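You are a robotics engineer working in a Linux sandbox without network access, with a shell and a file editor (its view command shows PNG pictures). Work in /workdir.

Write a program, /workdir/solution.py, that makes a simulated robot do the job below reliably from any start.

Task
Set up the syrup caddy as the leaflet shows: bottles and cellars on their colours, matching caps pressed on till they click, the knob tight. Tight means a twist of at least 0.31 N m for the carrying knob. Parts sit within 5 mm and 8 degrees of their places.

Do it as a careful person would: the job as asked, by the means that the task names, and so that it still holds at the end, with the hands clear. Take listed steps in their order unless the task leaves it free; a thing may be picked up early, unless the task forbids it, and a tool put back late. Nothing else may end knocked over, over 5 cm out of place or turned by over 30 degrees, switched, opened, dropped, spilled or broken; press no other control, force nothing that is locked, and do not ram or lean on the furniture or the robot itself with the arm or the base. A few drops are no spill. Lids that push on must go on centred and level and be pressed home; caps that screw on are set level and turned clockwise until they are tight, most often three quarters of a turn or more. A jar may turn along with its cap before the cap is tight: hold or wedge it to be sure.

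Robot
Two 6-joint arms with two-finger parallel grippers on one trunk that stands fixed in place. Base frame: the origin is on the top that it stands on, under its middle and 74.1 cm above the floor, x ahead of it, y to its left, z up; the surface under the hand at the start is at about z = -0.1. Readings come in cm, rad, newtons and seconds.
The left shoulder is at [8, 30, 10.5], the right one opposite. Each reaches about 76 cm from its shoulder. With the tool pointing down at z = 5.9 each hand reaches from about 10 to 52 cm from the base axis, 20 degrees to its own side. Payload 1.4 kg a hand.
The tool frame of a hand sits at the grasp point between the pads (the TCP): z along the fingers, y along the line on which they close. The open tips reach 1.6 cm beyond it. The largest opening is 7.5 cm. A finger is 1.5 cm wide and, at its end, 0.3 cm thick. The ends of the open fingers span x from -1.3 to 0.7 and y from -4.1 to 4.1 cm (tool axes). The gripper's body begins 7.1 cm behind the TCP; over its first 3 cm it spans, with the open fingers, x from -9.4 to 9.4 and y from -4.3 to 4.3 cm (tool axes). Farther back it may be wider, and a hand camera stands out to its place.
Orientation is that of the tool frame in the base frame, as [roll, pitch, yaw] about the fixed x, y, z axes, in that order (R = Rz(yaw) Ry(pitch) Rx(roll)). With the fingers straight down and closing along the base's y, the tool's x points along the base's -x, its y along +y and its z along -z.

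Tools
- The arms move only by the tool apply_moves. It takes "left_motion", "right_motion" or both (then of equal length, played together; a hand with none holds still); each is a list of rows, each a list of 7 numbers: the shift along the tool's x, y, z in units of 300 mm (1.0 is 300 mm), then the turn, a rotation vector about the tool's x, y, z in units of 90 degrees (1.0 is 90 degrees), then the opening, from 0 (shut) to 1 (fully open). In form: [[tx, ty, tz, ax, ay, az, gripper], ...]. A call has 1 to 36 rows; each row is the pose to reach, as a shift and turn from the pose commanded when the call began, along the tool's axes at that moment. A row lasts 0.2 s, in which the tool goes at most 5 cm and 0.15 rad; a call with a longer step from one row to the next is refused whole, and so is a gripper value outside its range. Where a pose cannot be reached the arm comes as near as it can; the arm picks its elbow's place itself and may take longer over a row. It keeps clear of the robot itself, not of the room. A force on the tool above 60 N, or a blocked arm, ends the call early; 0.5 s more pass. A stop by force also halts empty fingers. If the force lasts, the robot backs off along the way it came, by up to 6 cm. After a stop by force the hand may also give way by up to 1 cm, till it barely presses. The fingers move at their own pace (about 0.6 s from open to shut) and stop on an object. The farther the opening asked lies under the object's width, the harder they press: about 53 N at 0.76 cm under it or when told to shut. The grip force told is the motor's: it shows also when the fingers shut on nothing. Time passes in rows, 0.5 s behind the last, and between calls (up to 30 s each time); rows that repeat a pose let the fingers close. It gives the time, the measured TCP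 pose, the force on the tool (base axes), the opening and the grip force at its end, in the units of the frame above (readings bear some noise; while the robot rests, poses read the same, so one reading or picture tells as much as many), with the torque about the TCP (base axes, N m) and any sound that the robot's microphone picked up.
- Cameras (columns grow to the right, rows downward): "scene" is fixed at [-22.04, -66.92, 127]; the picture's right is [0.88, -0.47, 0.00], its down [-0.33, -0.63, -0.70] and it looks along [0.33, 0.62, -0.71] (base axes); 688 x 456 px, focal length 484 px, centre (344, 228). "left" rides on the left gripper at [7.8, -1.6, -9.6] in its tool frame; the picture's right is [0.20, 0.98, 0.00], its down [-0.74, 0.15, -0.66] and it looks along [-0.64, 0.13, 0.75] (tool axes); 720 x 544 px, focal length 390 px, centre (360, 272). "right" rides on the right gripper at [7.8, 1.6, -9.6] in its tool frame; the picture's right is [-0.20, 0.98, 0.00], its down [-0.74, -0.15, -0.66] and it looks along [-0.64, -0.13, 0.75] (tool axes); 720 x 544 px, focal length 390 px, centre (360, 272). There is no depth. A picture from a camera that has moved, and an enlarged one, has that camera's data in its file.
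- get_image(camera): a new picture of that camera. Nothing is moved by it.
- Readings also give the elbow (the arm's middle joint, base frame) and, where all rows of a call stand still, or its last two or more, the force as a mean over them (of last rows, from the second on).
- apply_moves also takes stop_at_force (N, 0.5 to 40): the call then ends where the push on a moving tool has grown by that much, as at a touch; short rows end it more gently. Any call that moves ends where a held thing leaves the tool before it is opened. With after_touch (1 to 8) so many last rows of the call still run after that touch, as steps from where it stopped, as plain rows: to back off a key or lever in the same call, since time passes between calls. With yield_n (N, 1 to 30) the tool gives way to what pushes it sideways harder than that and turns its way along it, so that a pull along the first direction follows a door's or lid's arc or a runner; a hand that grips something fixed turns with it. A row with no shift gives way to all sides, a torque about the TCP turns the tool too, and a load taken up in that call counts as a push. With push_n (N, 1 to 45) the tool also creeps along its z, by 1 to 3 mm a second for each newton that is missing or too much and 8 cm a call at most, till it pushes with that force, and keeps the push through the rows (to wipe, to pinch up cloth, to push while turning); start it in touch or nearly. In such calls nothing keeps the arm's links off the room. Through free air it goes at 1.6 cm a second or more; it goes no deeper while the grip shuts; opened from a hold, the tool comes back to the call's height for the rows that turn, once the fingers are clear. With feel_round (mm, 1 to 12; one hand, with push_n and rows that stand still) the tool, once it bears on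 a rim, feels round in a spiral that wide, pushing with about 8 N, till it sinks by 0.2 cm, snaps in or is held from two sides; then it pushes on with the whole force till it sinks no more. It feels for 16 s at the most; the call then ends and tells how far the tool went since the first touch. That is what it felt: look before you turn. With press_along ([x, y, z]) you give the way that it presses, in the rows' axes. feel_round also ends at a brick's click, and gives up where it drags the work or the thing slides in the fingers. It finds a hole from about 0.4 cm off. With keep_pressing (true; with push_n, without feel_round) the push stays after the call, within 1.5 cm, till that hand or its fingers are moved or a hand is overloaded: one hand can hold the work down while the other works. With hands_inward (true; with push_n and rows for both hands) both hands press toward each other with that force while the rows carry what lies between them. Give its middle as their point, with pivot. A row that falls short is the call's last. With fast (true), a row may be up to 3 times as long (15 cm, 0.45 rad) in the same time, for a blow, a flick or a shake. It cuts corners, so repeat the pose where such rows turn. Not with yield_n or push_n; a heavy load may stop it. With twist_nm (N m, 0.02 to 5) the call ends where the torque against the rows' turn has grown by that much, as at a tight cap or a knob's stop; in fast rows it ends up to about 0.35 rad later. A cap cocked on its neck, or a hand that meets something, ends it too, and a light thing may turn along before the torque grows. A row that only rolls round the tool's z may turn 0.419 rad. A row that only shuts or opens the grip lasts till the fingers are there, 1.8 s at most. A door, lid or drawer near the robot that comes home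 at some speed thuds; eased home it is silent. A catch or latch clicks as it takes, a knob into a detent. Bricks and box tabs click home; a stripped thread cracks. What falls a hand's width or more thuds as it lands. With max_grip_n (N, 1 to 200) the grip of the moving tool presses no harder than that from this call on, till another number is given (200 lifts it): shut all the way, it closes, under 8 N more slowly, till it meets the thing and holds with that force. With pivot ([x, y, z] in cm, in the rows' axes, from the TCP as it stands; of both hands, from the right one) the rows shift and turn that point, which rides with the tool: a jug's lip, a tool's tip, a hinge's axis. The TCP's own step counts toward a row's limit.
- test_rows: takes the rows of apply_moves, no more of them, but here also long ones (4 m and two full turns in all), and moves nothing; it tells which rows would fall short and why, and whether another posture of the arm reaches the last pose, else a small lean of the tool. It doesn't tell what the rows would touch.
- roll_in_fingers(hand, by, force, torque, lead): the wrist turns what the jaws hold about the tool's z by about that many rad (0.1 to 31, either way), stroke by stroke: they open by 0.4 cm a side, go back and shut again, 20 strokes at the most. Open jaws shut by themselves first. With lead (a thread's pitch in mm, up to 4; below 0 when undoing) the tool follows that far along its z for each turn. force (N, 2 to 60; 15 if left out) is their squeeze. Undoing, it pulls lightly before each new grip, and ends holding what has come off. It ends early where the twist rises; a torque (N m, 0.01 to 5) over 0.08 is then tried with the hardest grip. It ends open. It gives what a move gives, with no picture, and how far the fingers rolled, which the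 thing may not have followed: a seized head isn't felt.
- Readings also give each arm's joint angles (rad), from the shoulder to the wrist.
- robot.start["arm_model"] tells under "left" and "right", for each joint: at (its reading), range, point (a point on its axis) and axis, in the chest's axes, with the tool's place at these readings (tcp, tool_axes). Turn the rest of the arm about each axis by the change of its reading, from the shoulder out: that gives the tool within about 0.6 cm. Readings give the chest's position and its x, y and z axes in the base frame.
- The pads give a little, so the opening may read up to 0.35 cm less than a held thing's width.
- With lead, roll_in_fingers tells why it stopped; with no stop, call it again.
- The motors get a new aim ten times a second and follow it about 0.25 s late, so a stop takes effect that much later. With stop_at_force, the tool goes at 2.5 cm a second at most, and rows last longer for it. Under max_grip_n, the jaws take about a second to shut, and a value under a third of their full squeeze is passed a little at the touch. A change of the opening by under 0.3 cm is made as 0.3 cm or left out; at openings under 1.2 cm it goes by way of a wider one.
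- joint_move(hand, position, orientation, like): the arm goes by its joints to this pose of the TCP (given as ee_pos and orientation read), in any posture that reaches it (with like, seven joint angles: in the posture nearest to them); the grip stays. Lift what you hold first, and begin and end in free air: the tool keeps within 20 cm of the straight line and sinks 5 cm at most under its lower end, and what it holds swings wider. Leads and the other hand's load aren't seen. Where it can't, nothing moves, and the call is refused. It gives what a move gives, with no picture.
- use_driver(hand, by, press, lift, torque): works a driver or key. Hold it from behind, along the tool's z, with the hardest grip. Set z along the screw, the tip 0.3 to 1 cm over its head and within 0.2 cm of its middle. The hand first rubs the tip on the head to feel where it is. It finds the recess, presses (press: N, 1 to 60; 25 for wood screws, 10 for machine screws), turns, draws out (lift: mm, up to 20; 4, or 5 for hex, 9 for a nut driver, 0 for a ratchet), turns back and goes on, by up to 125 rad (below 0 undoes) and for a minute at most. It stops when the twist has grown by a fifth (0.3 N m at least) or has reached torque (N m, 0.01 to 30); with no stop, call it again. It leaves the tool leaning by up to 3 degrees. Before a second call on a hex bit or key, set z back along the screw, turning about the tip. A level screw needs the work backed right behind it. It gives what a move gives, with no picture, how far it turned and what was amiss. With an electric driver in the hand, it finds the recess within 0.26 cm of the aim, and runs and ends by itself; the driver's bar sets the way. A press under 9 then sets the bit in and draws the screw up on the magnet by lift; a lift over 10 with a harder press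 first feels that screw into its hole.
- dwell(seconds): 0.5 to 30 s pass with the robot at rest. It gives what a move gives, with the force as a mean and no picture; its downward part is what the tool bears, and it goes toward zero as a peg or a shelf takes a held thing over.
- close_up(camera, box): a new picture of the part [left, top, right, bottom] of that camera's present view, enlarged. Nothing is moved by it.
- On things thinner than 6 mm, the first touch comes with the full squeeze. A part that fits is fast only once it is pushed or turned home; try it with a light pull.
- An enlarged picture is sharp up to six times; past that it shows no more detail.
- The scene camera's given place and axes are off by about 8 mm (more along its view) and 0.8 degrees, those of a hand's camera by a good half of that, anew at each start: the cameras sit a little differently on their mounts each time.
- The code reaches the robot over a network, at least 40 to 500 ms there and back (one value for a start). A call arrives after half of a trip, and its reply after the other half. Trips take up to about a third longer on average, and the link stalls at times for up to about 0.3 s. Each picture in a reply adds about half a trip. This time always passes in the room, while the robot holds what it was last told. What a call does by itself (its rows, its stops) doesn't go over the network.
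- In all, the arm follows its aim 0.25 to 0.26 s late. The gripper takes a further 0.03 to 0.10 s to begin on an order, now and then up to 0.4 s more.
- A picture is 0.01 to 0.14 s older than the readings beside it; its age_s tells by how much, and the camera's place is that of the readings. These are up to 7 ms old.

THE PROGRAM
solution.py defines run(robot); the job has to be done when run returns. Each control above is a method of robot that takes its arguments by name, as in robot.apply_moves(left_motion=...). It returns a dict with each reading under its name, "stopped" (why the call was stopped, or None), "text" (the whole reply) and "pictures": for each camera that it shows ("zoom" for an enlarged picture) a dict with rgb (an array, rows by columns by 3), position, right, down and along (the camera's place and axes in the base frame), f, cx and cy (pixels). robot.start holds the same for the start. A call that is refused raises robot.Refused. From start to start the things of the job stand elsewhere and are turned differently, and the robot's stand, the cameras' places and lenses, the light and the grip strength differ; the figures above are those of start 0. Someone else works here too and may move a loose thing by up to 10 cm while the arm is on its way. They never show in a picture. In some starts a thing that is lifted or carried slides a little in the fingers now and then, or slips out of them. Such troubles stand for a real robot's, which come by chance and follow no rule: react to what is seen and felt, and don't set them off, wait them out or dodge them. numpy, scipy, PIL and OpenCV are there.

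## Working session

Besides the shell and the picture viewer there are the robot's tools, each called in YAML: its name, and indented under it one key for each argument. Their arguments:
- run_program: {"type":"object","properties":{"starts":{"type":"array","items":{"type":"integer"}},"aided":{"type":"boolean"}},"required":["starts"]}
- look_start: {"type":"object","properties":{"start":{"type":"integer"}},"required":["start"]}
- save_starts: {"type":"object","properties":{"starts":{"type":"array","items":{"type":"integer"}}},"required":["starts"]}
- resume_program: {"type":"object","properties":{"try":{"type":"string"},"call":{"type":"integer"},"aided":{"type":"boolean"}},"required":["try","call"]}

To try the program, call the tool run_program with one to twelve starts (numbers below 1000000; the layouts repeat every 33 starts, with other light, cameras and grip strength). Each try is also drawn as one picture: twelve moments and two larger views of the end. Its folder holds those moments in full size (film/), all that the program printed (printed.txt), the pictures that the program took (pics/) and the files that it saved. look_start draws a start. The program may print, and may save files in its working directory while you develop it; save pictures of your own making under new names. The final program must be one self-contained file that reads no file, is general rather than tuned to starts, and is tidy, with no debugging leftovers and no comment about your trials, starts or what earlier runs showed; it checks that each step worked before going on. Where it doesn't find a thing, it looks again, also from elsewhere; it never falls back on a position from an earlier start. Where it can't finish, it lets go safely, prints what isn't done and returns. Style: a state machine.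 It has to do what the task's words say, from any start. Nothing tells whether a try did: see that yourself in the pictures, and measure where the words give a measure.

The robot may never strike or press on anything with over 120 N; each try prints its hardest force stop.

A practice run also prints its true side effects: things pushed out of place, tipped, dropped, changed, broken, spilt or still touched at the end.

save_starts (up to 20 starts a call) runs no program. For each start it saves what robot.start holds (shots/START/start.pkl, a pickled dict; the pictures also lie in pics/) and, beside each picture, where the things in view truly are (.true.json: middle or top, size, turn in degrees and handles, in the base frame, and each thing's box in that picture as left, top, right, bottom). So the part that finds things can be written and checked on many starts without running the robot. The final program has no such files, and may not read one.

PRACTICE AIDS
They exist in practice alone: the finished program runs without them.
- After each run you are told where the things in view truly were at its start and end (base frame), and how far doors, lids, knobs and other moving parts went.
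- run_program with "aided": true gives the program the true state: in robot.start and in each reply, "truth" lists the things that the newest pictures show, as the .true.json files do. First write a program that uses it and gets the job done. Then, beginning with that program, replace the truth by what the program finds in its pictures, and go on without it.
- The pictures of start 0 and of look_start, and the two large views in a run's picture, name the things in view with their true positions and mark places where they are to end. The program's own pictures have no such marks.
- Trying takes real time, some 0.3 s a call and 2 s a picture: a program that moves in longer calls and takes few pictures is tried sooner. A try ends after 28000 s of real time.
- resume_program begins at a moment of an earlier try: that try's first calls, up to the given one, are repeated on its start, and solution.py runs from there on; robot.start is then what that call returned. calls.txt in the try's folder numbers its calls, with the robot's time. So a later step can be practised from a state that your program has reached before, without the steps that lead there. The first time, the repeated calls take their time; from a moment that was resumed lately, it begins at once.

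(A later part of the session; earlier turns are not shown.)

```bash
cd /workdir/dev; cat p7_job.py
```

```text
from p6_plan import *  # DEV


# ----------------------------------------------------------------- the job

class Job:
    """A state machine: each state is a method that returns the next state."""

    GRIP, HARDEST = 30.0, 200.0     # limits of the grip, N
    PATIENCE = 9                    # setbacks that one part may cause
    TABLE = np.array([(x, y, 4.5) for x in np.arange(10, 60, 3) for y in np.arange(-60, 57, 3)])

    def __init__(self, robot):
        self.robot, self.scene = robot, Scene(robot.start)
        self.arms = [Arm(robot, hand, self.scene.calibration.models[hand]) for hand in HANDS]
        self.planner = Planner(self.scene, self.arms, robot.start)
        self.calibrated = []                    # the arms whose errors are known
        self.shots = []                         # shots of the table that have yet to be searched
        self.step, self.grasp = None, None
        self.spot = None                        # where the part in hand can be set down
        self.target = None                      # the tool's pose with that part seated
        self.idle_twists = [0.08]               # what the twist reads while the knob turns freely
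        self.setbacks = collections.Counter()

    def work(self, state):
        while state:
            checkpoint(self, state.__name__)  # DEV
            if STOP in (state.__name__, self.step and self.step.name): return  # DEV
            try:
                state = state()
            except (Trouble, self.robot.Refused) as trouble:
                print("%s: %s" % (state.__name__, trouble))
                trace("TROUBLE", state.__name__, trouble, self.step and true_of(self.step.name))  # DEV
                self.setbacks[self.step] += 1
                if self.grasp and not isinstance(trouble, Moved):
                    self.planner.failed[self.step.name].append(self.grasp)
                state = self.recover if self.setbacks[self.step] < self.PATIENCE + 3 else self.report

    @property
    def thing(self):
        return self.scene.things[self.step.name]

    @property
    def arm(self):
        return self.grasp.arm

    def seat(self, step):
        return self.scene.things[step.mate].pose @ step.seat

    def sits(self, step, higher=0.0):
        """Whether a part is on its seat, or at most so much higher."""
        offset = inverse(self.seat(step)) @ self.scene.things[step.name].pose
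        miss = offset[:3, 3] - UP * np.clip(offset[2, 3], 0, higher)
        return np.linalg.norm(miss) < 0.45 and lean_of(offset) < 7 * DEG

    def undone(self):
        things = self.scene.things
        return [step for step in STEPS if not things[step.name].placed or step.finish and not things[step.name].fastened]

    def take_turn(self, arm):
        """Give the room to this arm."""
        for other in self.arms:
            if other is not arm or arm.astray:
                self.planner.park(other)
        return arm

    # ----- finding things

    def begin(self):
        """Raise the hands over all that stands on the table, and draw them back."""
        for arm in self.arms:
            raised = shift(*arm.chain.foot) @ turn(2, arm.aim[0]) @ shift(25, 0, 23) @ hand_turn(0, 25 * DEG)
            posture = arm.chain.solve(raised)
            arm.move([posture, posture * (0, 1, 1, 1, 1, 1)], 4.0)
            arm.restate_aim()
            self.planner.park(arm)
        return self.calibrate

    def scan(self, arm, centre, width, shots):
        """One more shot of the table round a point, of the part that the shots have shown least."""
        weights = np.exp(-0.5 * (((self.TABLE[:, :2] - centre) / width) ** 2).sum(1))
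        for shot in shots:
            weights *= 1 - 0.6 * self.planner.sight(arm, shot.camera()[None], self.TABLE, 27)[0]
        wanted = weights > 0.02 * weights.max()
        return self.planner.look(self.take_turn(arm), self.TABLE[wanted], weights[wanted], 27, shots[-3:])

    def view(self, arm, thing, distance, earlier):
        """A shot of a thing (of the sign, a shot of its face), from another side than the earlier shots."""
        points = apply(thing.pose, np.vstack(thing.shape.edges)[::3, :3])
        normal = thing.pose[:3, 1] if thing.name == "sign" else UP
        return self.planner.look(self.take_turn(arm), points, np.ones(len(points)), distance, earlier, normal)

    def calibrate(self):
        """An arm finds the caddy's base and views it from several sides, which shows the arm's errors."""
        caddy, arm = self.scene.caddy, self.arms[len(self.calibrated)]
        shots, sighted = [], 0
        while sighted < 5:
            if len(shots) > 14:
                raise Trouble("the caddy's base was not found")
            if caddy.mark and (sighted == len(shots) or len(shots) % 2):
                shots.append(self.view(arm, caddy, 26, shots))
            else:
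                shots.append(self.scan(arm, caddy.pose[:2, 3] if caddy.mark else (30, 0), (8, 11), shots))
            sighted += self.scene.sight_caddy(shots[-1])
        tray = []
        for _ in range(5):
            tray.append(self.scan(arm, caddy.pose[:2, 3] + (7, 25 * np.sign(arm.chain.foot[1])), (10, 8), tray))
        self.shots += shots + tray
        self.calibrated.append(arm)
        return self.survey if self.calibrated == self.arms else self.calibrate

    def scout(self, centre):
        """The arm that is best placed to look at a point: a near one, with an empty hand."""
        return min(self.arms, key=lambda arm: np.linalg.norm(arm.chain.foot[:2] - centre) + 45 * bool(arm.load))

    def look_round(self, centre, width):
        for _ in range(3):
            self.shots.append(self.scan(self.scout(centre), centre, width, self.shots))
            self.scene.observe(self.shots[-1])

    def haunt(self, thing, afield):
        """Where to look for a thing: where it was last, or else where the others of its tray have stood."""
        if thing.last_seen is not None and not afield:
            return tuple(thing.last_seen[:2, 3])
        company = [other.pose[:2, 3] for other in self.scene.resting() if other.rim == thing.rim]
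        return tuple(np.mean(self.planner.footprints.get(thing.rim) or company or [self.scene.caddy.pose[:2, 3]], 0))

    def search_seats(self):
        """A part that got lost on its way may have fallen onto its seat, or be caught above it."""
        for step in STEPS:
            thing, mate = self.scene.things[step.name], self.scene.things[step.mate]
            if thing in self.scene.missing() and thing.last_seen is not None and mate.placed:
                self.scene.find_over(thing, self.seat(step), step.mouth, self.shots)
                thing.placed = bool(thing.mark) and self.sits(step, (step.mouth - 0.1) * bool(step.finish))
                thing.fastened = thing.fastened and (not thing.mark or self.sits(step))

    def search(self):
        """Search the shots for all that is not known; look again, and farther afield, for the rest."""
        scene = self.scene
        for shot in self.shots:
            if not shot.sightings:
                scene.observe(shot)
        for radius, width in ((0, 6), (14, 9), (20, 13), (30, 20), (30, None)):
            if self.shots and scene.adrift:
                scene.find_assembly(self.shots)
            if self.shots:
                scene.search_table(scene.missing(), self.shots)
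            if self.shots and not scene.adrift:
                self.search_seats()
            for thing in scene.missing():
                if thing.last_seen is not None or radius >= 20:
                    scene.find_toppled(thing, self.shots, self.haunt(thing, False), radius)
            centres = {self.haunt(thing, radius == 20) for thing in scene.missing()}
            centres |= {tuple(scene.caddy.pose[:2, 3])} if scene.adrift else set()
            if not centres or width is None:
                break
            for centre in centres:
                self.look_round(centre, width)
        self.shots = []
        for thing in scene.things.values():  # DEV
            if thing.last_seen is not None or not self.step: trace("  at", thing.name, thing.mark and np.r_[thing.pose[:3, 3], yaw_of(thing.pose) / DEG], true_of(thing.name))  # DEV
        self.planner.fence()
        if scene.adrift:
            raise Trouble("the caddy was not found again")

    def survey(self):
        self.search()
        if self.step and self.step not in self.undone():
            return self.check
        return self.line_up if self.grasp and self.arm.load else self.next_step

    # ----- moving a part to its seat

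    def next_step(self):
        """Keep to the leaflet's order; among parts of one kind, take the one that has caused the least trouble."""
        kinds = itertools.groupby(self.undone(), key=lambda step: step.name.split()[-1])
        self.step, self.grasp = next((min(steps, key=self.setbacks.__getitem__) for _, steps in kinds), None), None
        return self.pick if self.step else self.finish

    def holds(self):
        return -0.4 < self.arm.width() - self.grasp.width < 0.1 and self.arm.width() > 0.12

    def aim_at_part(self):
        """Look at the part to be taken; gives its pose."""
        shot = self.arm.shoot()
        fits = self.scene.observe(shot)
        trace("hover", self.thing in fits and (fits[self.thing].seen, float(fits[self.thing].quality)), small_vector(shot.slip))  # DEV
        if not self.scene.review(fits, self.thing):
            raise Moved("things are not where they were")
        return shot.correction() @ self.thing.pose

    def pick(self):
        """Look at the part from above, take it and lift it."""
        thing = self.thing
        if not thing.mark:
            raise Trouble("the %s was not found" % thing.name)
        grasp = self.grasp = self.planner.plan(self.step, thing)
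        trace("grasp", grasp.note, grasp.relay is not None and grasp.relay[:2, 3])  # DEV
        arm = self.take_turn(grasp.arm)
        arm.opening = grasp.width + SLACK
        T = thing.pose @ grasp.taking
        heights = np.linspace(max(grasp.clear, 13 - T[2, 3]), grasp.clear, 8)
        postures = arm.model.joints_for(shift(z=heights) @ T)
        k = np.argmax(np.r_[arm.model.room(postures[:-1]) > 0.03, True])
        self.planner.travel(arm, postures[k])
        pose, height = self.aim_at_part(), heights[k]
        if height > grasp.clear + 1.5:
            arm.move(arm.line(pose @ grasp.taking, height, grasp.clear), 1.5)
            pose, height = self.aim_at_part(), grasp.clear
        T = pose @ grasp.taking
        arm.move(arm.line(T, height, 0), 1.5)
        arm.settle(T, PAD, 0.2, 2)
        arm.news = ""
        arm.grip(grasp.width, self.GRIP)
        trace("gripped", arm.width(), grasp.width, arm.reply[arm.hand + "_grasp_force"], arm.miss(T, PAD))  # DEV
        if not self.holds():
            thing.lose(pose)
            raise Trouble("the fingers did not get the %s" % thing.name)
        if thing.placed:
            self.target = shift(z=self.seat(self.step)[2, 3] - thing.pose[2, 3]) @ T
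            return self.fastening()
        thing.mark, thing.held = None, True
        arm.load, arm.load_pose = thing, inverse(arm.tool()) @ pose
        self.spot = pose if grasp.relay is None else grasp.relay @ grasp.setting @ inverse(grasp.taking)
        stop = self.planner.rise(arm, 11, 2.0)
        if stop:
            raise Trouble(stop)
        return self.line_up if grasp.relay is None else self.set_down

    def aim_at_seat(self):
        """Look at the part in the fingers and at its seat; gives the tool's pose with the part seated."""
        arm, thing = self.arm, self.thing
        shot = arm.shoot()
        fit = self.scene.find_load(shot, thing, arm.load_pose)
        if not self.holds() or fit and fit.quality < 0.25:
            raise Trouble("the %s does not sit in the fingers as it should" % thing.name)
        if fit:
            arm.load_pose = arm.model.eye() @ fit.pose
        in_view = inverse(arm.model.eye()) @ arm.load_pose
        if not self.scene.review(self.scene.follow(shot, [(thing.shape, in_view, 0.1)])):
            raise Moved("the caddy is not where it was")
        arm.load_pose = arm.model.eye() @ in_view
        return shot.correction() @ self.seated_tool()

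    def seated_tool(self):
        return self.seat(self.step) @ self.grasp.setting @ inverse(self.grasp.taking) @ inverse(self.arm.load_pose)

    def line_up(self):
        """Carry the part over its seat and bring it in line by sight."""
        arm, hover = self.arm, shift(z=self.step.mouth + HOVER)
        self.take_turn(arm)
        self.planner.travel(arm, arm.model.joints_for(hover @ self.seated_tool()))
        self.target = self.aim_at_seat()
        arm.settle(hover @ self.target, arm.load_pose[:3, 3], 0.1, 2)
        self.target = self.aim_at_seat()
        return self.insert

    def dab(self, seated, point):
        """Dab the part down lightly, along a spiral if need be, till this point of it has passed the gate.

        Gives the shift on the level at which it did, and by how much the joints trail their aim there."""
        arm, step = self.arm, self.step
        for k in range(8 + 6 * min(self.setbacks[step], 3)):
            aside = shift(*0.8 * step.play * np.sqrt(k) * np.array([np.cos(2.4 * k), np.sin(2.4 * k)]))
            T = aside @ seated
            arm.settle(shift(z=step.gate + 0.35) @ T, point, step.play / 2, 3)
            before = arm.miss(seated, point)  # DEV
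            lag = arm.lag()
            arm.move(arm.line(T, step.gate + 0.35, step.gate - 0.6) + lag, 0.25)
            trace("peck", k, aside[:2, 3], before - UP * step.gate, arm.miss(seated, point) - UP * step.gate, arm.force())  # DEV
            if arm.miss(T, point)[2] < step.gate - 0.3:
                return aside, lag
        raise Trouble("the %s does not go in" % step.name)

    def corner_first(self):
        """Put one corner of the sign into the slot, slide it to the slot's end and stand the sign upright there."""
        arm, step = self.arm, self.step

        def leaning(side, lean, inward):
            corner = self.target @ arm.load_pose @ shift(x=side * self.thing.shape.high[0])
            return corner @ shift(x=-side * inward) @ turn(1, side * lean) @ inverse(corner) @ self.target

        def ease(side):
            q = arm.line(leaning(side, SIGN_LEAN, 0.0), step.gate + 1, step.gate - 0.6)
            return min(self.planner.clearance(arm, q, self.grasp.width).min(), 20 * arm.model.room(q).min())

        side = max((-1, 1), key=ease)
        trace("corner", side, ease(1), ease(-1))  # DEV
        aside, lag = self.dab(leaning(side, SIGN_LEAN, 0.5), apply(arm.load_pose, (side * self.thing.shape.high[0], 0, 0)))
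        poses = leaning(side, SIGN_LEAN * np.array([1, 0.5, 0, 0]), np.array([-0.45, -0.45, -0.45, 0]))
        arm.move(arm.model.joints_for(shift(z=step.gate - 0.6) @ aside @ poses) + lag, 0.4)
        trace("stood", arm.miss(self.target, arm.load_pose[:3, 3]) - UP * step.gate, arm.force())  # DEV
        return aside, lag

    def insert(self):
        """Get the part through its gate and lower it."""
        arm, step, foot = self.arm, self.step, self.arm.load_pose[:3, 3]
        aside, lag = self.corner_first() if step.name == "sign" else self.dab(self.target, foot)
        self.target = aside @ self.target
        arm.move(arm.line(self.target, step.gate - 0.6, self.grasp.slide) + lag, 0.8)
        trace("down", self.grasp.slide, arm.miss(self.target, foot), arm.force())  # DEV
        height = max(arm.miss(self.target, foot)[2], 0.0)
        if height > min(self.grasp.slide + 1.8, step.gate - 0.6) and not step.finish:
            raise Trouble("the %s jams on its way in" % step.name)
        self.thing.rests_at(shift(z=height * bool(step.finish)) @ self.seat(step), 0.1, 1.5, (0.1, 0.7))
        self.thing.placed, self.thing.fastened, arm.load = True, False, None
        return self.fastening()

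    def fastening(self):
        return {"screw": self.screw, "press": self.press, None: self.release}[self.step.finish]

    def arc(self, start, end, height):
        """The joint angles that turn the knob clockwise between two angles, so far over its seat."""
        axis = shift(*apply(self.target, PAD))
        turns = turn(2, -np.linspace(start, end, 9))
        return self.arm.model.joints_for(shift(z=height) @ axis @ turns @ inverse(axis) @ self.target)

    def slacken(self, height):
        """Stop twisting and pressing the knob; gives the angle that the hand has got to."""
        angle = -yaw_of(self.arm.tool() @ inverse(self.target))
        self.arm.move(self.arc(angle, angle, height), 1.0)
        return angle

    def centre_on_knob(self):
        """The caddy may creep while the knob is turned: keep the axis of the strokes on the knob."""
        shot, knob = self.arm.shoot(), self.thing
        fit = self.scene.match(shot, knob, knob.pose, spread((0.5, 0.5, 0.15), 0.7), 1.0)
        if fit and fit.quality > Scene.GOOD:
            place = apply(shot.camera() @ fit.pose @ self.grasp.taking, PAD)[:2]
            trace("centre", fit.seen, float(fit.quality), place - apply(self.target, PAD)[:2], place - apply(self.arm.tool(), PAD)[:2], (shot.camera() @ fit.pose - knob.pose)[2, 3], true_of("caddy"))  # DEV
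            self.target = shift(*place - apply(self.target, PAD)[:2]) @ self.target
            self.scene.unsettle(motion=shift(*place - knob.pose[:2, 3]))
        else: trace("centre failed", fit and (fit.seen, fit.quality))  # DEV

    def regrip(self, angle, height, look=True):
        """Let go of the knob, turn the hand back from this angle and take hold again with the hardest grip."""
        self.arm.open(self.grasp.width + SLACK)
        self.arm.move(self.arc(angle, 0, height), 4.0)
        if look:
            self.centre_on_knob()
            self.arm.move(self.arc(0, 0, height), 1.0)
        self.arm.grip(self.grasp.width, self.HARDEST)
        if not self.holds():
            self.scene.adrift = True
            raise Trouble("the fingers did not get the knob")

    def twist(self):
        """The twist on the knob, without what the joints' friction adds to it."""
        return self.arm.twist() - np.median(self.idle_twists)

    def screw(self):
        """Run the knob down its thread, stroke by stroke, and feel for the moment when it bears on the spacer."""
        arm, knob = self.arm, self.thing
        height = knob.pose[2, 3] - self.seat(self.step)[2, 3]
        arm.grip(self.grasp.width, self.HARDEST)
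        for stroke in range(48):
            angles, push = (np.linspace(0, STROKE, 2), 2.0) if height > 0.22 else (np.linspace(0, STROKE, 5), 5.0)
            for start, end in zip(angles, angles[1:]):
                arm.move(arm.pressing(self.arc(start, end, height), push), 3.5)
                trace("stroke", self.twist() < 0.17, height, arm.miss(self.target, PAD), arm.twist(), arm.force(), arm.width())  # DEV
                if self.twist() > 0.17:
                    self.regrip(self.slacken(height), height)
                    return self.tighten
                self.idle_twists.append(arm.twist())
            height = max(height - THREAD_PITCH * STROKE / (2 * np.pi), 0.0)
            knob.rests_at(shift(z=height) @ self.seat(self.step), 0.1, 1.5, (0.1, 0.7))
            self.regrip(STROKE, height, look=stroke % 3 == 0)
        raise Trouble("the knob does not get tight")

    def wrench(self, height, push):
        """Turn the knob on in small steps, pressing it down so hard; gives the twist that it took."""
        arm, twists, angles = self.arm, [0.0], np.linspace(0, STROKE, 21)
        for start, end in zip(angles, angles[1:]):
            arm.move(arm.pressing(self.arc(start, end, height), push), 0.5)
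            twists.append(self.twist())
            trace("tighten", end / DEG, twists[-1], arm.miss(self.target, PAD), arm.force(), arm.lag()[3:] / DEG, arm.width())  # DEV
            stalls = len(twists) > 6 and sum(twists[-3:]) < sum(twists[-6:-3]) + 0.15
            slides = arm.miss(self.target, PAD)[2] < height - 0.6 - 0.022 * push
            if np.mean(twists[-2:]) > TIGHT + 0.18 or stalls or slides:
                break
        return np.convolve(twists, (0.5, 0.5)).max()

    def tighten(self):
        """Tighten the knob. If the caddy turns along with it, press the caddy harder onto the table."""
        height, best = self.thing.pose[2, 3] - self.seat(self.step)[2, 3], 0.0
        for push in (13, 25, 37, 3):
            best = max(best, self.wrench(height, push))
            angle = self.slacken(height)
            if best > TIGHT + 0.15:
                break
            self.regrip(angle, height)
            if best < 0.12:
                return self.screw
        self.scene.adrift = True
        if best < TIGHT + 0.07:
            raise Trouble("the knob took only %.2f N m" % best)
        print("The knob is tight: %.2f N m." % best)
        self.thing.fastened = True
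        return self.release

    def bear_down(self, T):
        """Press straight down at this pose, harder and harder; True once the cap has clicked."""
        arm, posture = self.arm, self.arm.model.joints_for(T)
        for force in (12, 20, 27, 34, 42, 49):
            stop = arm.play(arm.rows(arm.pressing([posture], force), 0.5))
            trace("press", force, arm.miss(T, PAD), small_vector(arm.tool() @ inverse(T))[3:] / DEG, arm.force(), arm.width())  # DEV
            if arm.clicked():
                break
            if stop:
                raise Trouble(stop)
        arm.play(arm.rows([posture], 1.0))
        return arm.clicked()

    def press(self):
        """Press the cap home as it is held or, if the pads slide, with the fingertips on its top."""
        arm, cap = self.arm, self.thing
        arm.grip(self.grasp.width, self.HARDEST)
        cap.fastened = self.bear_down(self.target)
        if not cap.fastened:
            on_top = shift(z=1.75 - apply(self.grasp.taking, PAD)[2]) @ self.target @ shift(z=PAD[2] - FINGER[0][0])
            arm.open(self.grasp.width + SLACK)
            arm.move(arm.line(on_top, 0.8, 0.8), 1.0)
            arm.open(2.2)
            arm.settle(shift(z=0.3) @ on_top, PAD, 0.1, 2)
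            cap.fastened = self.bear_down(on_top)
            self.planner.rise(arm, 0.8)
        if not cap.fastened:
            cap.placed = self.setbacks[self.step] % 2 == 0  # by turns: press it again, or take it off and start anew
            raise Trouble("the %s did not click" % cap.name)
        cap.rests_at(self.seat(self.step), 0.1, 1.5, (0.1, 0.7))
        return self.release

    def let_go(self):
        arm = self.arm
        arm.open(self.grasp.width + SLACK)
        over_post = np.linalg.norm((arm.tool() - self.scene.caddy.pose)[:2, 3]) < 2.5
        self.planner.rise(arm, max(self.grasp.clear, POST_TOP + 4.5 - arm.tool()[2, 3] if over_post else 0))

    def release(self):
        self.let_go()
        self.scene.unsettle()
        if self.scene.adrift:
            self.search()
        return self.check

    def check(self):
        """See that the part sits on its seat, from another side if need be. The sign has to show its face."""
        arm = self.arm if self.grasp else self.scout(self.thing.pose[:2, 3])
        thing, shots, qualities = self.thing, [arm.shoot()], []
        while True:
            fits = self.scene.follow(shots[-1])
            offset = inverse(self.seat(self.step)) @ thing.pose  # DEV
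            trace("check", thing in fits and (fits[thing].seen, float(fits[thing].quality), len(fits[thing].paint)), offset[:3, 3], lean_of(offset) / DEG, true_of(thing.name), true_of("caddy"))  # DEV
            if not self.scene.review(fits):
                thing.lose(thing.pose)
                raise Moved("the caddy is not where it was")
            if thing in fits and (thing.name != "sign" or len(fits[thing].paint) >= 3):
                qualities.append(fits[thing].quality)
            shown = qualities and (max(qualities) > Scene.GOOD or len(shots) > 3 and np.median(qualities) > Scene.FAIR)
            if shown and self.sits(self.step):
                return self.next_step
            if len(shots) == 5:
                thing.lose(thing.pose)
                self.shots = shots
                raise Trouble("the %s is not on its seat" % thing.name)
            shots.append(self.view(arm, thing, 16, shots))

    # ----- setbacks and the end

    def set_down(self):
        """Stand the part in the fingers on a free spot."""
        arm, thing = self.take_turn(self.arm), self.thing
        T = self.spot @ inverse(arm.load_pose)
        self.planner.travel(arm, arm.line(T, 3, 0)[0])
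        arm.move(arm.line(T, 3, -0.2), 0.6)
        thing.rests_at(self.spot if self.grasp.relay is None else self.grasp.relay, 0.5, 3, (0.15, 1.0))
        self.let_go()
        return self.next_step if self.setbacks[self.step] < self.PATIENCE else self.finish

    def recover(self):
        """Get the hand clear, see whether it still holds its part, and go on from there."""
        weary = self.setbacks[self.step] >= self.PATIENCE
        if self.grasp:
            arm = self.arm
            if arm.load and (arm.dropped() or not self.holds()):
                arm.load.lose(arm.tool() @ arm.load_pose)
                arm.load = None
            if arm.load:
                self.planner.rise(arm, max(POST_TOP + 4.5 - (arm.tool() @ arm.load_pose)[2, 3], 1.0))
            else:
                self.let_go()
                self.grasp = None
        if self.grasp and (weary or self.setbacks[self.step] % 3 == 0):
            return self.set_down
        if weary:
            return self.finish
        self.scene.adrift |= bool(self.grasp) and self.setbacks[self.step] % 3 == 2
        return self.survey if self.calibrated == self.arms else self.calibrate

    def finish(self):
        """Take the hands away."""
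        self.grasp = None
        for arm in self.arms:
            self.planner.park(arm)
        return self.report

    def report(self):
        for step in self.undone():
            state = "is not fastened" if self.scene.things[step.name].placed else "is not in its place"
            print("Not done: the %s %s." % (step.name, state))
        if not self.undone():
            print("The caddy is set up.")


def run(robot):
    job = Job(robot)
    job.work(job.begin)
```

```bash
cd /workdir/dev; cat p4_scene.py
```

```text
from p3_calib import *  # DEV


# --------------------------------------------------------------- the scene

class Thing:
    """One part of the caddy. Its landmark is None while it is held or not found."""

    def __init__(self, name, shape, rest=TRAY_FLOOR, unevenness=(0.03, 0.15)):
        self.name, self.shape, self.rest, self.unevenness = name, shape, rest, unevenness
        self.rim = TRAY_RIMS[not name.endswith(("cap", "bottle", "cellar"))]
        self.wobble = 2.5 if name == "sign" else 0.5    # by how many degrees it may lean on its seat
        self.parts = [self]                         # the things that it is made of
        self.mark, self.held = None, False
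        self.last_seen = None                       # where it was when it got lost
        self.placed, self.fastened = False, False   # on the caddy; screwed tight or clicked home there

    @property
    def pose(self):
        return self.mark.pose

    def rests_at(self, pose, shifted, turned, unevenness=None):
        """From now on it is expected at the pose, give or take so many cm and degrees on the level."""
        height, lean = unevenness or self.unevenness
        self.mark = Landmark(pose, level_spread(pose, (shifted, shifted, height), (lean, lean, turned)))
        self.held = False

    def toppled(self):
        return lean_of(self.pose) > 45 * DEG

    def lying(self, lean=90):
        """Its pose when it has toppled so far, with its middle over the origin."""
        T = turn(0, lean * DEG) @ shift(*-self.shape.middle)
        return shift(z=-apply(T, self.shape.corners)[:, 2].min()) @ T

    def lose(self, pose):
        self.mark, self.held, self.placed, self.last_seen = None, False, False, pose


def make_things():
    """The caddy's base, its plate and the other parts, the easiest to tell apart first."""
    return ([Thing("caddy", caddy_shape(), BASE_HEIGHT, (0.02, 0.05)),
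             Thing("guide plate", plate_shape(), TRAY_RIBS, (0.25, 2.0))]
            + [Thing(colour + " cap", cap_shape(colour)) for colour in PAINT]
            + [Thing(colour + " bottle", bottle_shape(colour)) for colour in PAINT]
            + [Thing("knob", knob_shape()), Thing("sign", sign_shape(), unevenness=(0.05, 2.0)),
               Thing("short spacer", spacer_shape(SHORT_SPACER)), Thing("long spacer", spacer_shape(LONG_SPACER)),
               Thing("black cellar", cellar_shape()), Thing("white cellar", cellar_shape())])


class Chart:
    """What several shots show on level planes over the table."""

    STEP, CORNER, SIZE = 0.17, np.array([8.0, -66.0]), (330, 750)

    def __init__(self, shots):
        self.shots, self.maps = [(shot, shot.view.free(shot.own_hand())) for shot in shots], {}
        self.xy = np.moveaxis(np.indices(self.SIZE), 0, -1) * self.STEP + self.CORNER

    def blur(self, image, cm):
        return cv2.GaussianBlur(image, (0, 0), cm / self.STEP)

    def ring_response(self, image, r):
        """How well the image's edges run round each point at this radius."""
        dy, dx = np.gradient(self.blur(image, 0.7 * self.STEP), axis=(0, 1))
        power = (dx * dx + dy * dy).sum(-1) + (1.5 + 0.007 * image.sum(-1)) ** 2
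        offset = np.arange(-int(r / self.STEP) - 2, int(r / self.STEP) + 3)
        place = offset[None] + 1j * offset[:, None]
        ring = np.exp(-(np.abs(place) - r / self.STEP) ** 2 / 0.8)
        ring = ring / ring.sum() * np.exp(2j * np.angle(place))
        return (cv2.filter2D((dx * dx - dy * dy).sum(-1) / power, -1, ring.real)
                + cv2.filter2D(2 * (dx * dy).sum(-1) / power, -1, ring.imag))

    def response(self, image, paint, r):
        if paint in PAINT:
            return has_paint(image, *PAINT[paint]).astype(np.float32)
        if paint:
            grey = image.mean(-1)
            return np.clip(3 * (grey - self.blur(grey, 0.6)) / (grey + 30), 0, 1)
        return self.ring_response(image, r)

    def clue_map(self, clue):
        if clue not in self.maps:
            paint, r, z = clue
            total, weights = np.zeros((2,) + self.SIZE, np.float32)
            for shot, free in self.shots:
                camera = shot.camera()
                xy = self.xy + r * unit(camera[:2, 3] - self.xy) if paint and r else self.xy
                unturn = inverse(camera)
                points = xy @ unturn[:3, :2].T + unturn[:3, 2] * z + unturn[:3, 3]
                uv = shot.view.project(points).astype(np.float32)
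                pixel = (points * points).sum(-1) / (shot.view.f * max(camera[2, 3] - z, 1.0))
                weight = cv2.remap(free, uv, None, cv2.INTER_LINEAR) * np.minimum(0.15 / pixel, 1) ** 2
                if weight.max() < 0.1:
                    continue
                part = ndimage.find_objects((weight > 0.03).astype(int))[0]
                image = shot.view.sample(uv[part])
                if min(image.shape[:2]) > 8:
                    total[part] += weight[part] * cv2.dilate(self.response(image, paint, r), np.ones((3, 3)))
                    weights[part] += weight[part]
            mean = total / (weights + 0.15)
            if paint:
                mean = self.blur(mean ** 2, 0.2) - self.blur(mean ** 2, 2.0) if r else self.blur(mean ** 2, 0.7)
            self.maps[clue] = mean
        return self.maps[clue]

    def candidates(self, clues, symmetry, z, taken=(), count=8):
        """The most likely poses of a thing with these clues that stands at this height, outside the taken circles."""
        best, heading = np.full(self.SIZE, -1.0, np.float32), np.zeros(self.SIZE)
        for yaw in np.arange(0, max(symmetry, 0.01), 3 * DEG):
            score = 0
            for (paint, r, height), at in clues:
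                row, column = apply(turn(2, yaw), at)[:2] / self.STEP
                score += cv2.warpAffine(self.clue_map((paint, r, round(z + height, 2))),
                                        np.array([[1, 0, -column], [0, 1, -row]]), self.SIZE[::-1])
            heading[score > best], best = yaw, np.maximum(best, score)
        poses = []
        for centre, radius in taken:
            best[np.linalg.norm(self.xy - centre, axis=-1) < radius] = -1
        for _ in range(count):
            k = np.unravel_index(best.argmax(), self.SIZE)
            if best[k] > 0.12 * len(clues):
                poses.append(shift(*self.xy[k], z) @ turn(2, heading[k]))
            best[np.linalg.norm(self.xy - self.xy[k], axis=-1) < 1.5] = -1
        return poses


class Scene:
    """The things on the table, kept up to date from the shots."""

    GOOD, FAIR = 0.55, 0.4      # the share of a shape's edges that has to show: anywhere, and where it is expected

    def __init__(self, start):
        self.calibration = Calibration(start)
        things = make_things()
        self.things = {thing.name: thing for thing in things}
        self.caddy, self.plate = things[:2]
        self.caddy.placed, self.caddy.rim = True, None
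        self.adrift = False     # the caddy, with all on it, is not where it was

    def resting(self):
        return [thing for thing in self.things.values() if thing.mark]

    def missing(self):
        return [thing for thing in self.things.values() if not thing.mark and not thing.held]

    def assembly(self):
        return [thing for thing in self.resting() if thing.placed]

    def whole(self):
        """The caddy and all on it, as one thing."""
        shape = Group([(thing.shape, inverse(self.caddy.pose) @ thing.pose) for thing in self.assembly()])
        whole = Thing("caddy", shape, BASE_HEIGHT, self.caddy.unevenness)
        whole.parts = self.assembly()
        return whole

    def blockers(self, shot, skip=(), extra=()):
        unturn = inverse(shot.camera())
        return [shot.own_hand(), *extra] + [(thing.shape, unturn @ thing.pose, 0.12)
                                            for thing in self.resting() if thing not in skip]

    def unhidden(self, eye, points):
        """Which points are not behind any thing; points within a thing count as its own."""
        clear = np.ones(len(points), bool)
        for thing in self.resting():
            local = apply(inverse(thing.pose), np.vstack([points, eye]))
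            clear &= ~thing.shape.hides(local[-1], local[:-1], 0.0) | (thing.shape.distance(local[:-1]) < 0.05)
        return clear

    def match(self, shot, thing, pose, covariance, reach, extra=()):
        """Fit a thing near a pose (in the table's frame); None if too little of it can show there."""
        view, shape = shot.view, thing.shape
        level, pose = inverse(pose) @ shift(*pose[:3, 3]), inverse(shot.camera()) @ pose
        distance = np.linalg.norm(apply(pose, shape.middle))
        if distance > 55 or not view.inside(view.project(apply(pose, shape.corners))).any():
            return None
        blockers = self.blockers(shot, thing.parts, extra)
        if len(view.outline(shape, pose, blockers)) < 30:
            return None
        step = max(2.0 * distance / view.f, reach / 8)
        yaw = min(3 * np.sqrt(covariance[5, 5]), 0.2) if shape.symmetry else 0
        offsets = level @ grid(step, reach, reach, yaw=yaw, lever=shape.high[:2].max()) @ inverse(level)
        fit = view.locate(shape, pose, blockers, covariance, offsets, step)
        return fit if fit.seen >= 25 else None

    def follow(self, shot, extra=()):
        """Find the caddy and all on it as one body, so that its hidden parts keep up when it has slid; then each."""
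        old, whole = self.caddy.pose, self.whole()
        stayed = self.match(shot, whole, old, spread(0.03, 0.1), 0.0, extra)
        slid = self.match(shot, whole, old, spread((0.6, 0.6, 0.05), (0.15, 0.15, 3)), 1.2, extra)
        trace("follow", *[f and (f.seen, round(float(f.quality), 2), to_vector(inverse(old) @ shot.camera() @ f.pose) / np.r_[1, 1, 1, DEG, DEG, DEG]) for f in (stayed, slid)])  # DEV
        if stayed and slid and slid.seen > 100 and slid.quality > max(0.5, stayed.quality):
            motion = upright(shot.camera() @ slid.pose, 0) @ inverse(upright(old, 0))
            if np.linalg.norm(apply(motion @ old - old, whole.shape.corners), axis=1).max() > 0.3:
                trace("SLID")  # DEV
                self.unsettle(motion=motion)
        return self.observe(shot, self.assembly(), extra)

    def observe(self, shot, things=None, extra=()):
        """Find known things in a shot and learn from them; gives the fits of those that should show."""
        fits, accepted = {}, {}
        for thing in self.resting() if things is None else things:
            doubt = self.calibration.doubt(shot, thing.mark)
            reach = np.clip(2.5 * np.sqrt(doubt[0, 0] + doubt[1, 1]) + 0.2, 0.35, 1.5)
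            fit = self.match(shot, thing, thing.pose, doubt + spread((0.15, 0.15, 0.02), 0.15), reach, extra)
            if fit is None:
                continue
            fits[thing] = fit
            if fit.quality > self.GOOD:
                expected = inverse(shot.camera()) @ thing.pose
                moved = np.linalg.norm((inverse(expected) @ fit.pose)[:2, 3]) > 0.2
                if moved and self.calibration.surprise(fit, expected, doubt) > 30:
                    trace("renewed", thing.name, (inverse(expected) @ fit.pose)[:3, 3], fit.quality)  # DEV
                    if fit.quality < 0.7 or fit.seen < 50:
                        continue
                    thing.rests_at(thing.pose, 0.5, 3)
                accepted[thing.mark] = fit
        self.calibration.add(shot, accepted)
        return fits

    def review(self, fits, wanted=None):
        """Give up the places of things that should show in a shot and do not; True if all is as it was."""
        lost = [thing for thing, fit in fits.items() if not thing.placed
                and (fit.quality < 0.45 if thing is wanted else fit.quality < 0.3 and fit.seen > 60)]
        for thing in lost:
            thing.lose(thing.pose)
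        members = [fit for thing, fit in fits.items() if thing.placed]
        seen = sum(fit.seen for fit in members)
        self.adrift |= sum(fit.seen * fit.quality for fit in members) < 0.45 * seen - 15
        trace("review", [(t.name, f.seen, round(float(f.quality), 2)) for t, f in fits.items() if f.quality < 0.6], seen, seen and sum(fit.seen * fit.quality for fit in members) / seen)  # DEV
        return not self.adrift and not lost

    def support(self, thing, pose, shots):
        """How well the shots bear out that the thing is at about this pose, and the pose they give."""
        height, lean = thing.unevenness
        covariance = level_spread(pose, (0.5, 0.5, height + 0.15), (lean + 0.5, lean + 0.5, 3))
        fits = [(shot, self.match(shot, thing, pose, covariance, 0.6)) for shot in shots]
        fits = [(shot.camera() @ fit.pose, fit) for shot, fit in fits if fit]
        weights = np.array([fit.seen * fit.quality ** 3 for _, fit in fits])
        if weights.sum() < 1:
            return 0.0, pose
        mean = weights @ np.array([to_vector(inverse(pose) @ place) for place, _ in fits]) / weights.sum()
        score = weights.sum() / (sum(fit.seen * fit.quality ** 2 for _, fit in fits) + 10)
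        if any(clue[0] in PAINT for clue, _ in thing.shape.clues):
            paint = np.concatenate([fit.paint for _, fit in fits])
            score *= min(1.0, 2.5 * paint.sum() / (len(paint) + 8))
        return score, pose @ from_vector(mean)

    def find(self, thing, chart):
        """Search the chart for a thing; gives its pose or None."""
        taken = [(other.pose[:2, 3], other.shape.high[:2].min() + min(thing.shape.high[1], 1.0))
                 for other in self.resting() if other not in thing.parts]
        shots = [shot for shot, _ in chart.shots]
        results = [(0.0, None, 0.0)]
        for z in dict.fromkeys([thing.rest] if thing.last_seen is None else [thing.rest, TRAY_FLOOR, 0.0]):
            for pose in chart.candidates(thing.shape.clues, thing.shape.symmetry, z, taken):
                if results[-1][0] < 0.72:
                    results.append((*self.support(thing, pose, shots), z))
        trace("find", thing.name, [(round(float(r[0]), 2), r[1][:2, 3].round(1).tolist()) for r in results[1:]])  # DEV
        score, pose, z = max(results, key=lambda result: result[0])
        if score < self.GOOD:
            return None
        pose = upright(pose, z)
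        on_its_head = 180 in thing.shape.leans and self.support(thing, pose @ thing.lying(180), shots)[0] > score
        return None if on_its_head else pose

    def find_over(self, thing, seat, height, shots):
        """Search the shots for a part on this seat or, less likely, up to so far over it; the sign may be cocked."""
        leans = (0, -8, 8, -16, 16, -24, 24) if thing.name == "sign" else [0]
        results = [self.support(thing, shift(z=z) @ seat @ turn(1, lean * DEG), shots[-6:])
                   for z in np.arange(0, height + 0.3, 0.5) for lean in leans]
        trace("over", thing.name, [(round(float(s), 2), (inverse(seat) @ p)[:3, 3].round(1).tolist(), round(lean_of(p) / DEG)) for s, p in sorted(results, key=lambda r: -r[0])[:4]])  # DEV
        score, pose = max(results, key=lambda result: result[0] + 0.1 * (result is results[0]))
        if score > self.FAIR:
            thing.rests_at(pose, 0.2, 2, (0.2, 2 * thing.wobble))
            for shot in shots:
                self.observe(shot, [thing])

    def find_toppled(self, thing, shots, centre, radius):
        """Search the last shots for a part that lies within this radius of a point."""
        tiles = [(x, y) for x, y in itertools.product(range(-24, 25, 8), repeat=2) if np.hypot(x, y) < radius]
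        fits, results = [], []
        for shot, tile, yaw, lean in itertools.product(shots[-3:], tiles, range(0, 360, 15), thing.shape.leans):
            pose = shift(*np.add(centre, tile), TRAY_FLOOR) @ turn(2, yaw * DEG) @ thing.lying(lean)
            fit = self.match(shot, thing, pose, level_spread(pose, (9, 9, 0.4), (4, 4, 8)), 4.0)
            if fit:
                fits.append((fit.quality * fit.seen / (fit.seen + 20), shot.camera() @ fit.pose))
        for _, pose in sorted(fits, key=lambda fit: -fit[0])[:15]:
            results.append(self.support(thing, self.support(thing, pose, shots)[1], shots))
        trace("toppled", thing.name, [(round(float(s), 2), p[:3, 3].round(1).tolist(), p[:3, 2].round(1).tolist()) for s, p in sorted(results, key=lambda r: -r[0])[:6]])  # DEV
        score, pose = max(results, key=lambda result: result[0], default=(0.0, None))
        if score > self.GOOD:
            thing.rests_at(self.read_sign(thing, pose, shots) if thing.name == "sign" else pose, 0.4, 4, (0.4, 4))
            for shot in shots:
                self.observe(shot, [thing])

    def read_sign(self, sign, pose, shots):
        """The pose of the lying sign, or that pose end for end: the one that has light gaps between the words."""
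        middle, lightness = shift(*sign.shape.middle), np.zeros(2)
        ways = middle @ turn(1, np.array([0, np.pi])) @ inverse(middle)
        for shot in shots:
            fit = self.match(shot, sign, pose, spread(0.3, 3), 0.5)
            if fit and fit.quality > self.GOOD:
                gaps = apply(fit.pose @ ways, WORD_GAPS)
                shown = np.all([shot.view.visible(points, self.blockers(shot)) for points in gaps], 0)
                lightness += shot.view.sample(shot.view.project(gaps)).mean(2) @ shown
                trace("reads", lightness)  # DEV
        return pose @ ways[lightness.argmax()]

    def sight_caddy(self, shot):
        """Find the bare caddy in one shot, however poorly the arm is known, and learn from it."""
        caddy, view, camera = self.caddy, shot.view, shot.camera()
        best = Fit(None)
        for pose in Chart([shot]).candidates(caddy.shape.clues, 2 * np.pi, BASE_HEIGHT, count=3):
            fit = Fit(inverse(camera) @ pose)
            for reach in (22, 12, 5):
                fit = view.fit(caddy.shape, fit.pose, [shot.own_hand()], spread(3, 8), reach=reach)
            best = fit if fit.seen >= 100 and fit.quality > best.quality else best
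        trace("sight caddy", best.quality, best.seen)  # DEV
        if best.quality < 0.65 or lean_of(camera @ best.pose) > 15 * DEG:
            return False
        if not caddy.mark or self.calibration.surprise(best, inverse(camera) @ caddy.pose,
                                                       self.calibration.doubt(shot, caddy.mark)) > 30:
            trace("new caddy mark", (camera @ best.pose)[:3, 3])  # DEV
            caddy.rests_at(upright(camera @ best.pose, BASE_HEIGHT), 5, 15)
        self.calibration.add(shot, {caddy.mark: best})
        return True

    def find_assembly(self, shots):
        """Search the shots for the caddy with all that is on it."""
        pose = self.find(self.whole(), Chart(shots))
        self.adrift = pose is None
        if not self.adrift:
            trace("assembly", pose[:2, 3], yaw_of(pose) / DEG, true_of("caddy"))  # DEV
            self.unsettle(0.4, 3.0, pose @ inverse(upright(self.caddy.pose, BASE_HEIGHT)))
            for shot in shots:
                self.observe(shot, self.assembly())

    def find_load(self, shot, thing, pose):
        """Fit a held thing that was at this pose in the tool frame; it may have slid or swung between the pads."""
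        view, expected = shot.view, inverse(shot.model.eye()) @ pose
        firm = self.match(shot, thing, shot.camera() @ expected, spread(0.1, (0.7, 0.7, 1.5)), 0.4)
        if firm is None:
            return None
        x, _, z = -shot.model.tool(shot.q)[2, :3]
        pad = inverse(pose) @ shift(*PAD) @ turn(1, np.arctan2(x, z))     # its z points down, the way that things slide
        loose = adjoint(pad) @ spread((0.12, 0.1, 0.8), (0.7, 8.0, 1.5)) @ adjoint(pad).T
        offsets = pad @ grid(0.15, x=0.45, z=1.5, pitch=16 * DEG, lever=thing.shape.reach) @ inverse(pad)
        slid = view.locate(thing.shape, expected, self.blockers(shot), loose, offsets, 0.15)
        trace("in hand", *[(f.seen, round(float(f.quality), 2), to_vector(inverse(expected @ pad) @ f.pose @ pad) / np.r_[1, 1, 1, DEG, DEG, DEG]) for f in (firm, slid)], true_of(thing.name))  # DEV
        return slid if slid.seen > 0.6 * firm.seen and slid.quality > max(firm.quality + 0.08, self.GOOD) else firm

    def brightness(self, thing, shots):
        """How light the near side of a cellar looks."""
        levels = []
        for shot in shots:
            camera = shot.camera()
            bearing = np.arctan2(*(camera[:2, 3] - thing.pose[:2, 3])[::-1])
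            side = [(1.55 * np.cos(bearing + a), 1.55 * np.sin(bearing + a), z)
                    for a in (-0.6, -0.3, 0, 0.3, 0.6) for z in (1.5, 2.5, 3.5, 4.5)]
            points = apply(inverse(camera), thing.pose[:3, 3] + side)
            points = points[shot.view.visible(points, self.blockers(shot, [thing]))]
            if len(points):
                levels.extend(shot.view.sample(shot.view.project(points)[None])[0].mean(1))
        return np.median(levels) if levels else np.nan

    def search_table(self, things, shots):
        """Search the shots for things that are not known, and learn from those that are found."""
        chart, found = Chart(shots), []
        for thing in things:
            pose = self.find(thing, chart)
            if pose is not None:
                thing.rests_at(pose, 0.4, 3, None if thing.last_seen is None else (0.3, thing.unevenness[1] + 0.5))
                found.append(thing)
        dark, light = self.things["black cellar"], self.things["white cellar"]
        if (dark in found or light in found) and all(cellar.mark and not cellar.placed for cellar in (dark, light)):
            if self.brightness(dark, shots) > self.brightness(light, shots):
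                dark.mark, light.mark = light.mark, dark.mark
            trace("cellars", [self.brightness(t, shots) for t in (dark, light) if t.mark])  # DEV
        for shot in shots:
            self.observe(shot, found)

    def unsettle(self, shifted=0.12, turned=1.0, motion=np.eye(4)):
        """The caddy was touched: it and all on it may have moved a little, or by this motion."""
        for thing in self.assembly():
            thing.rests_at(motion @ thing.pose, shifted, turned, None if thing is self.caddy else (0.05, thing.wobble))
```

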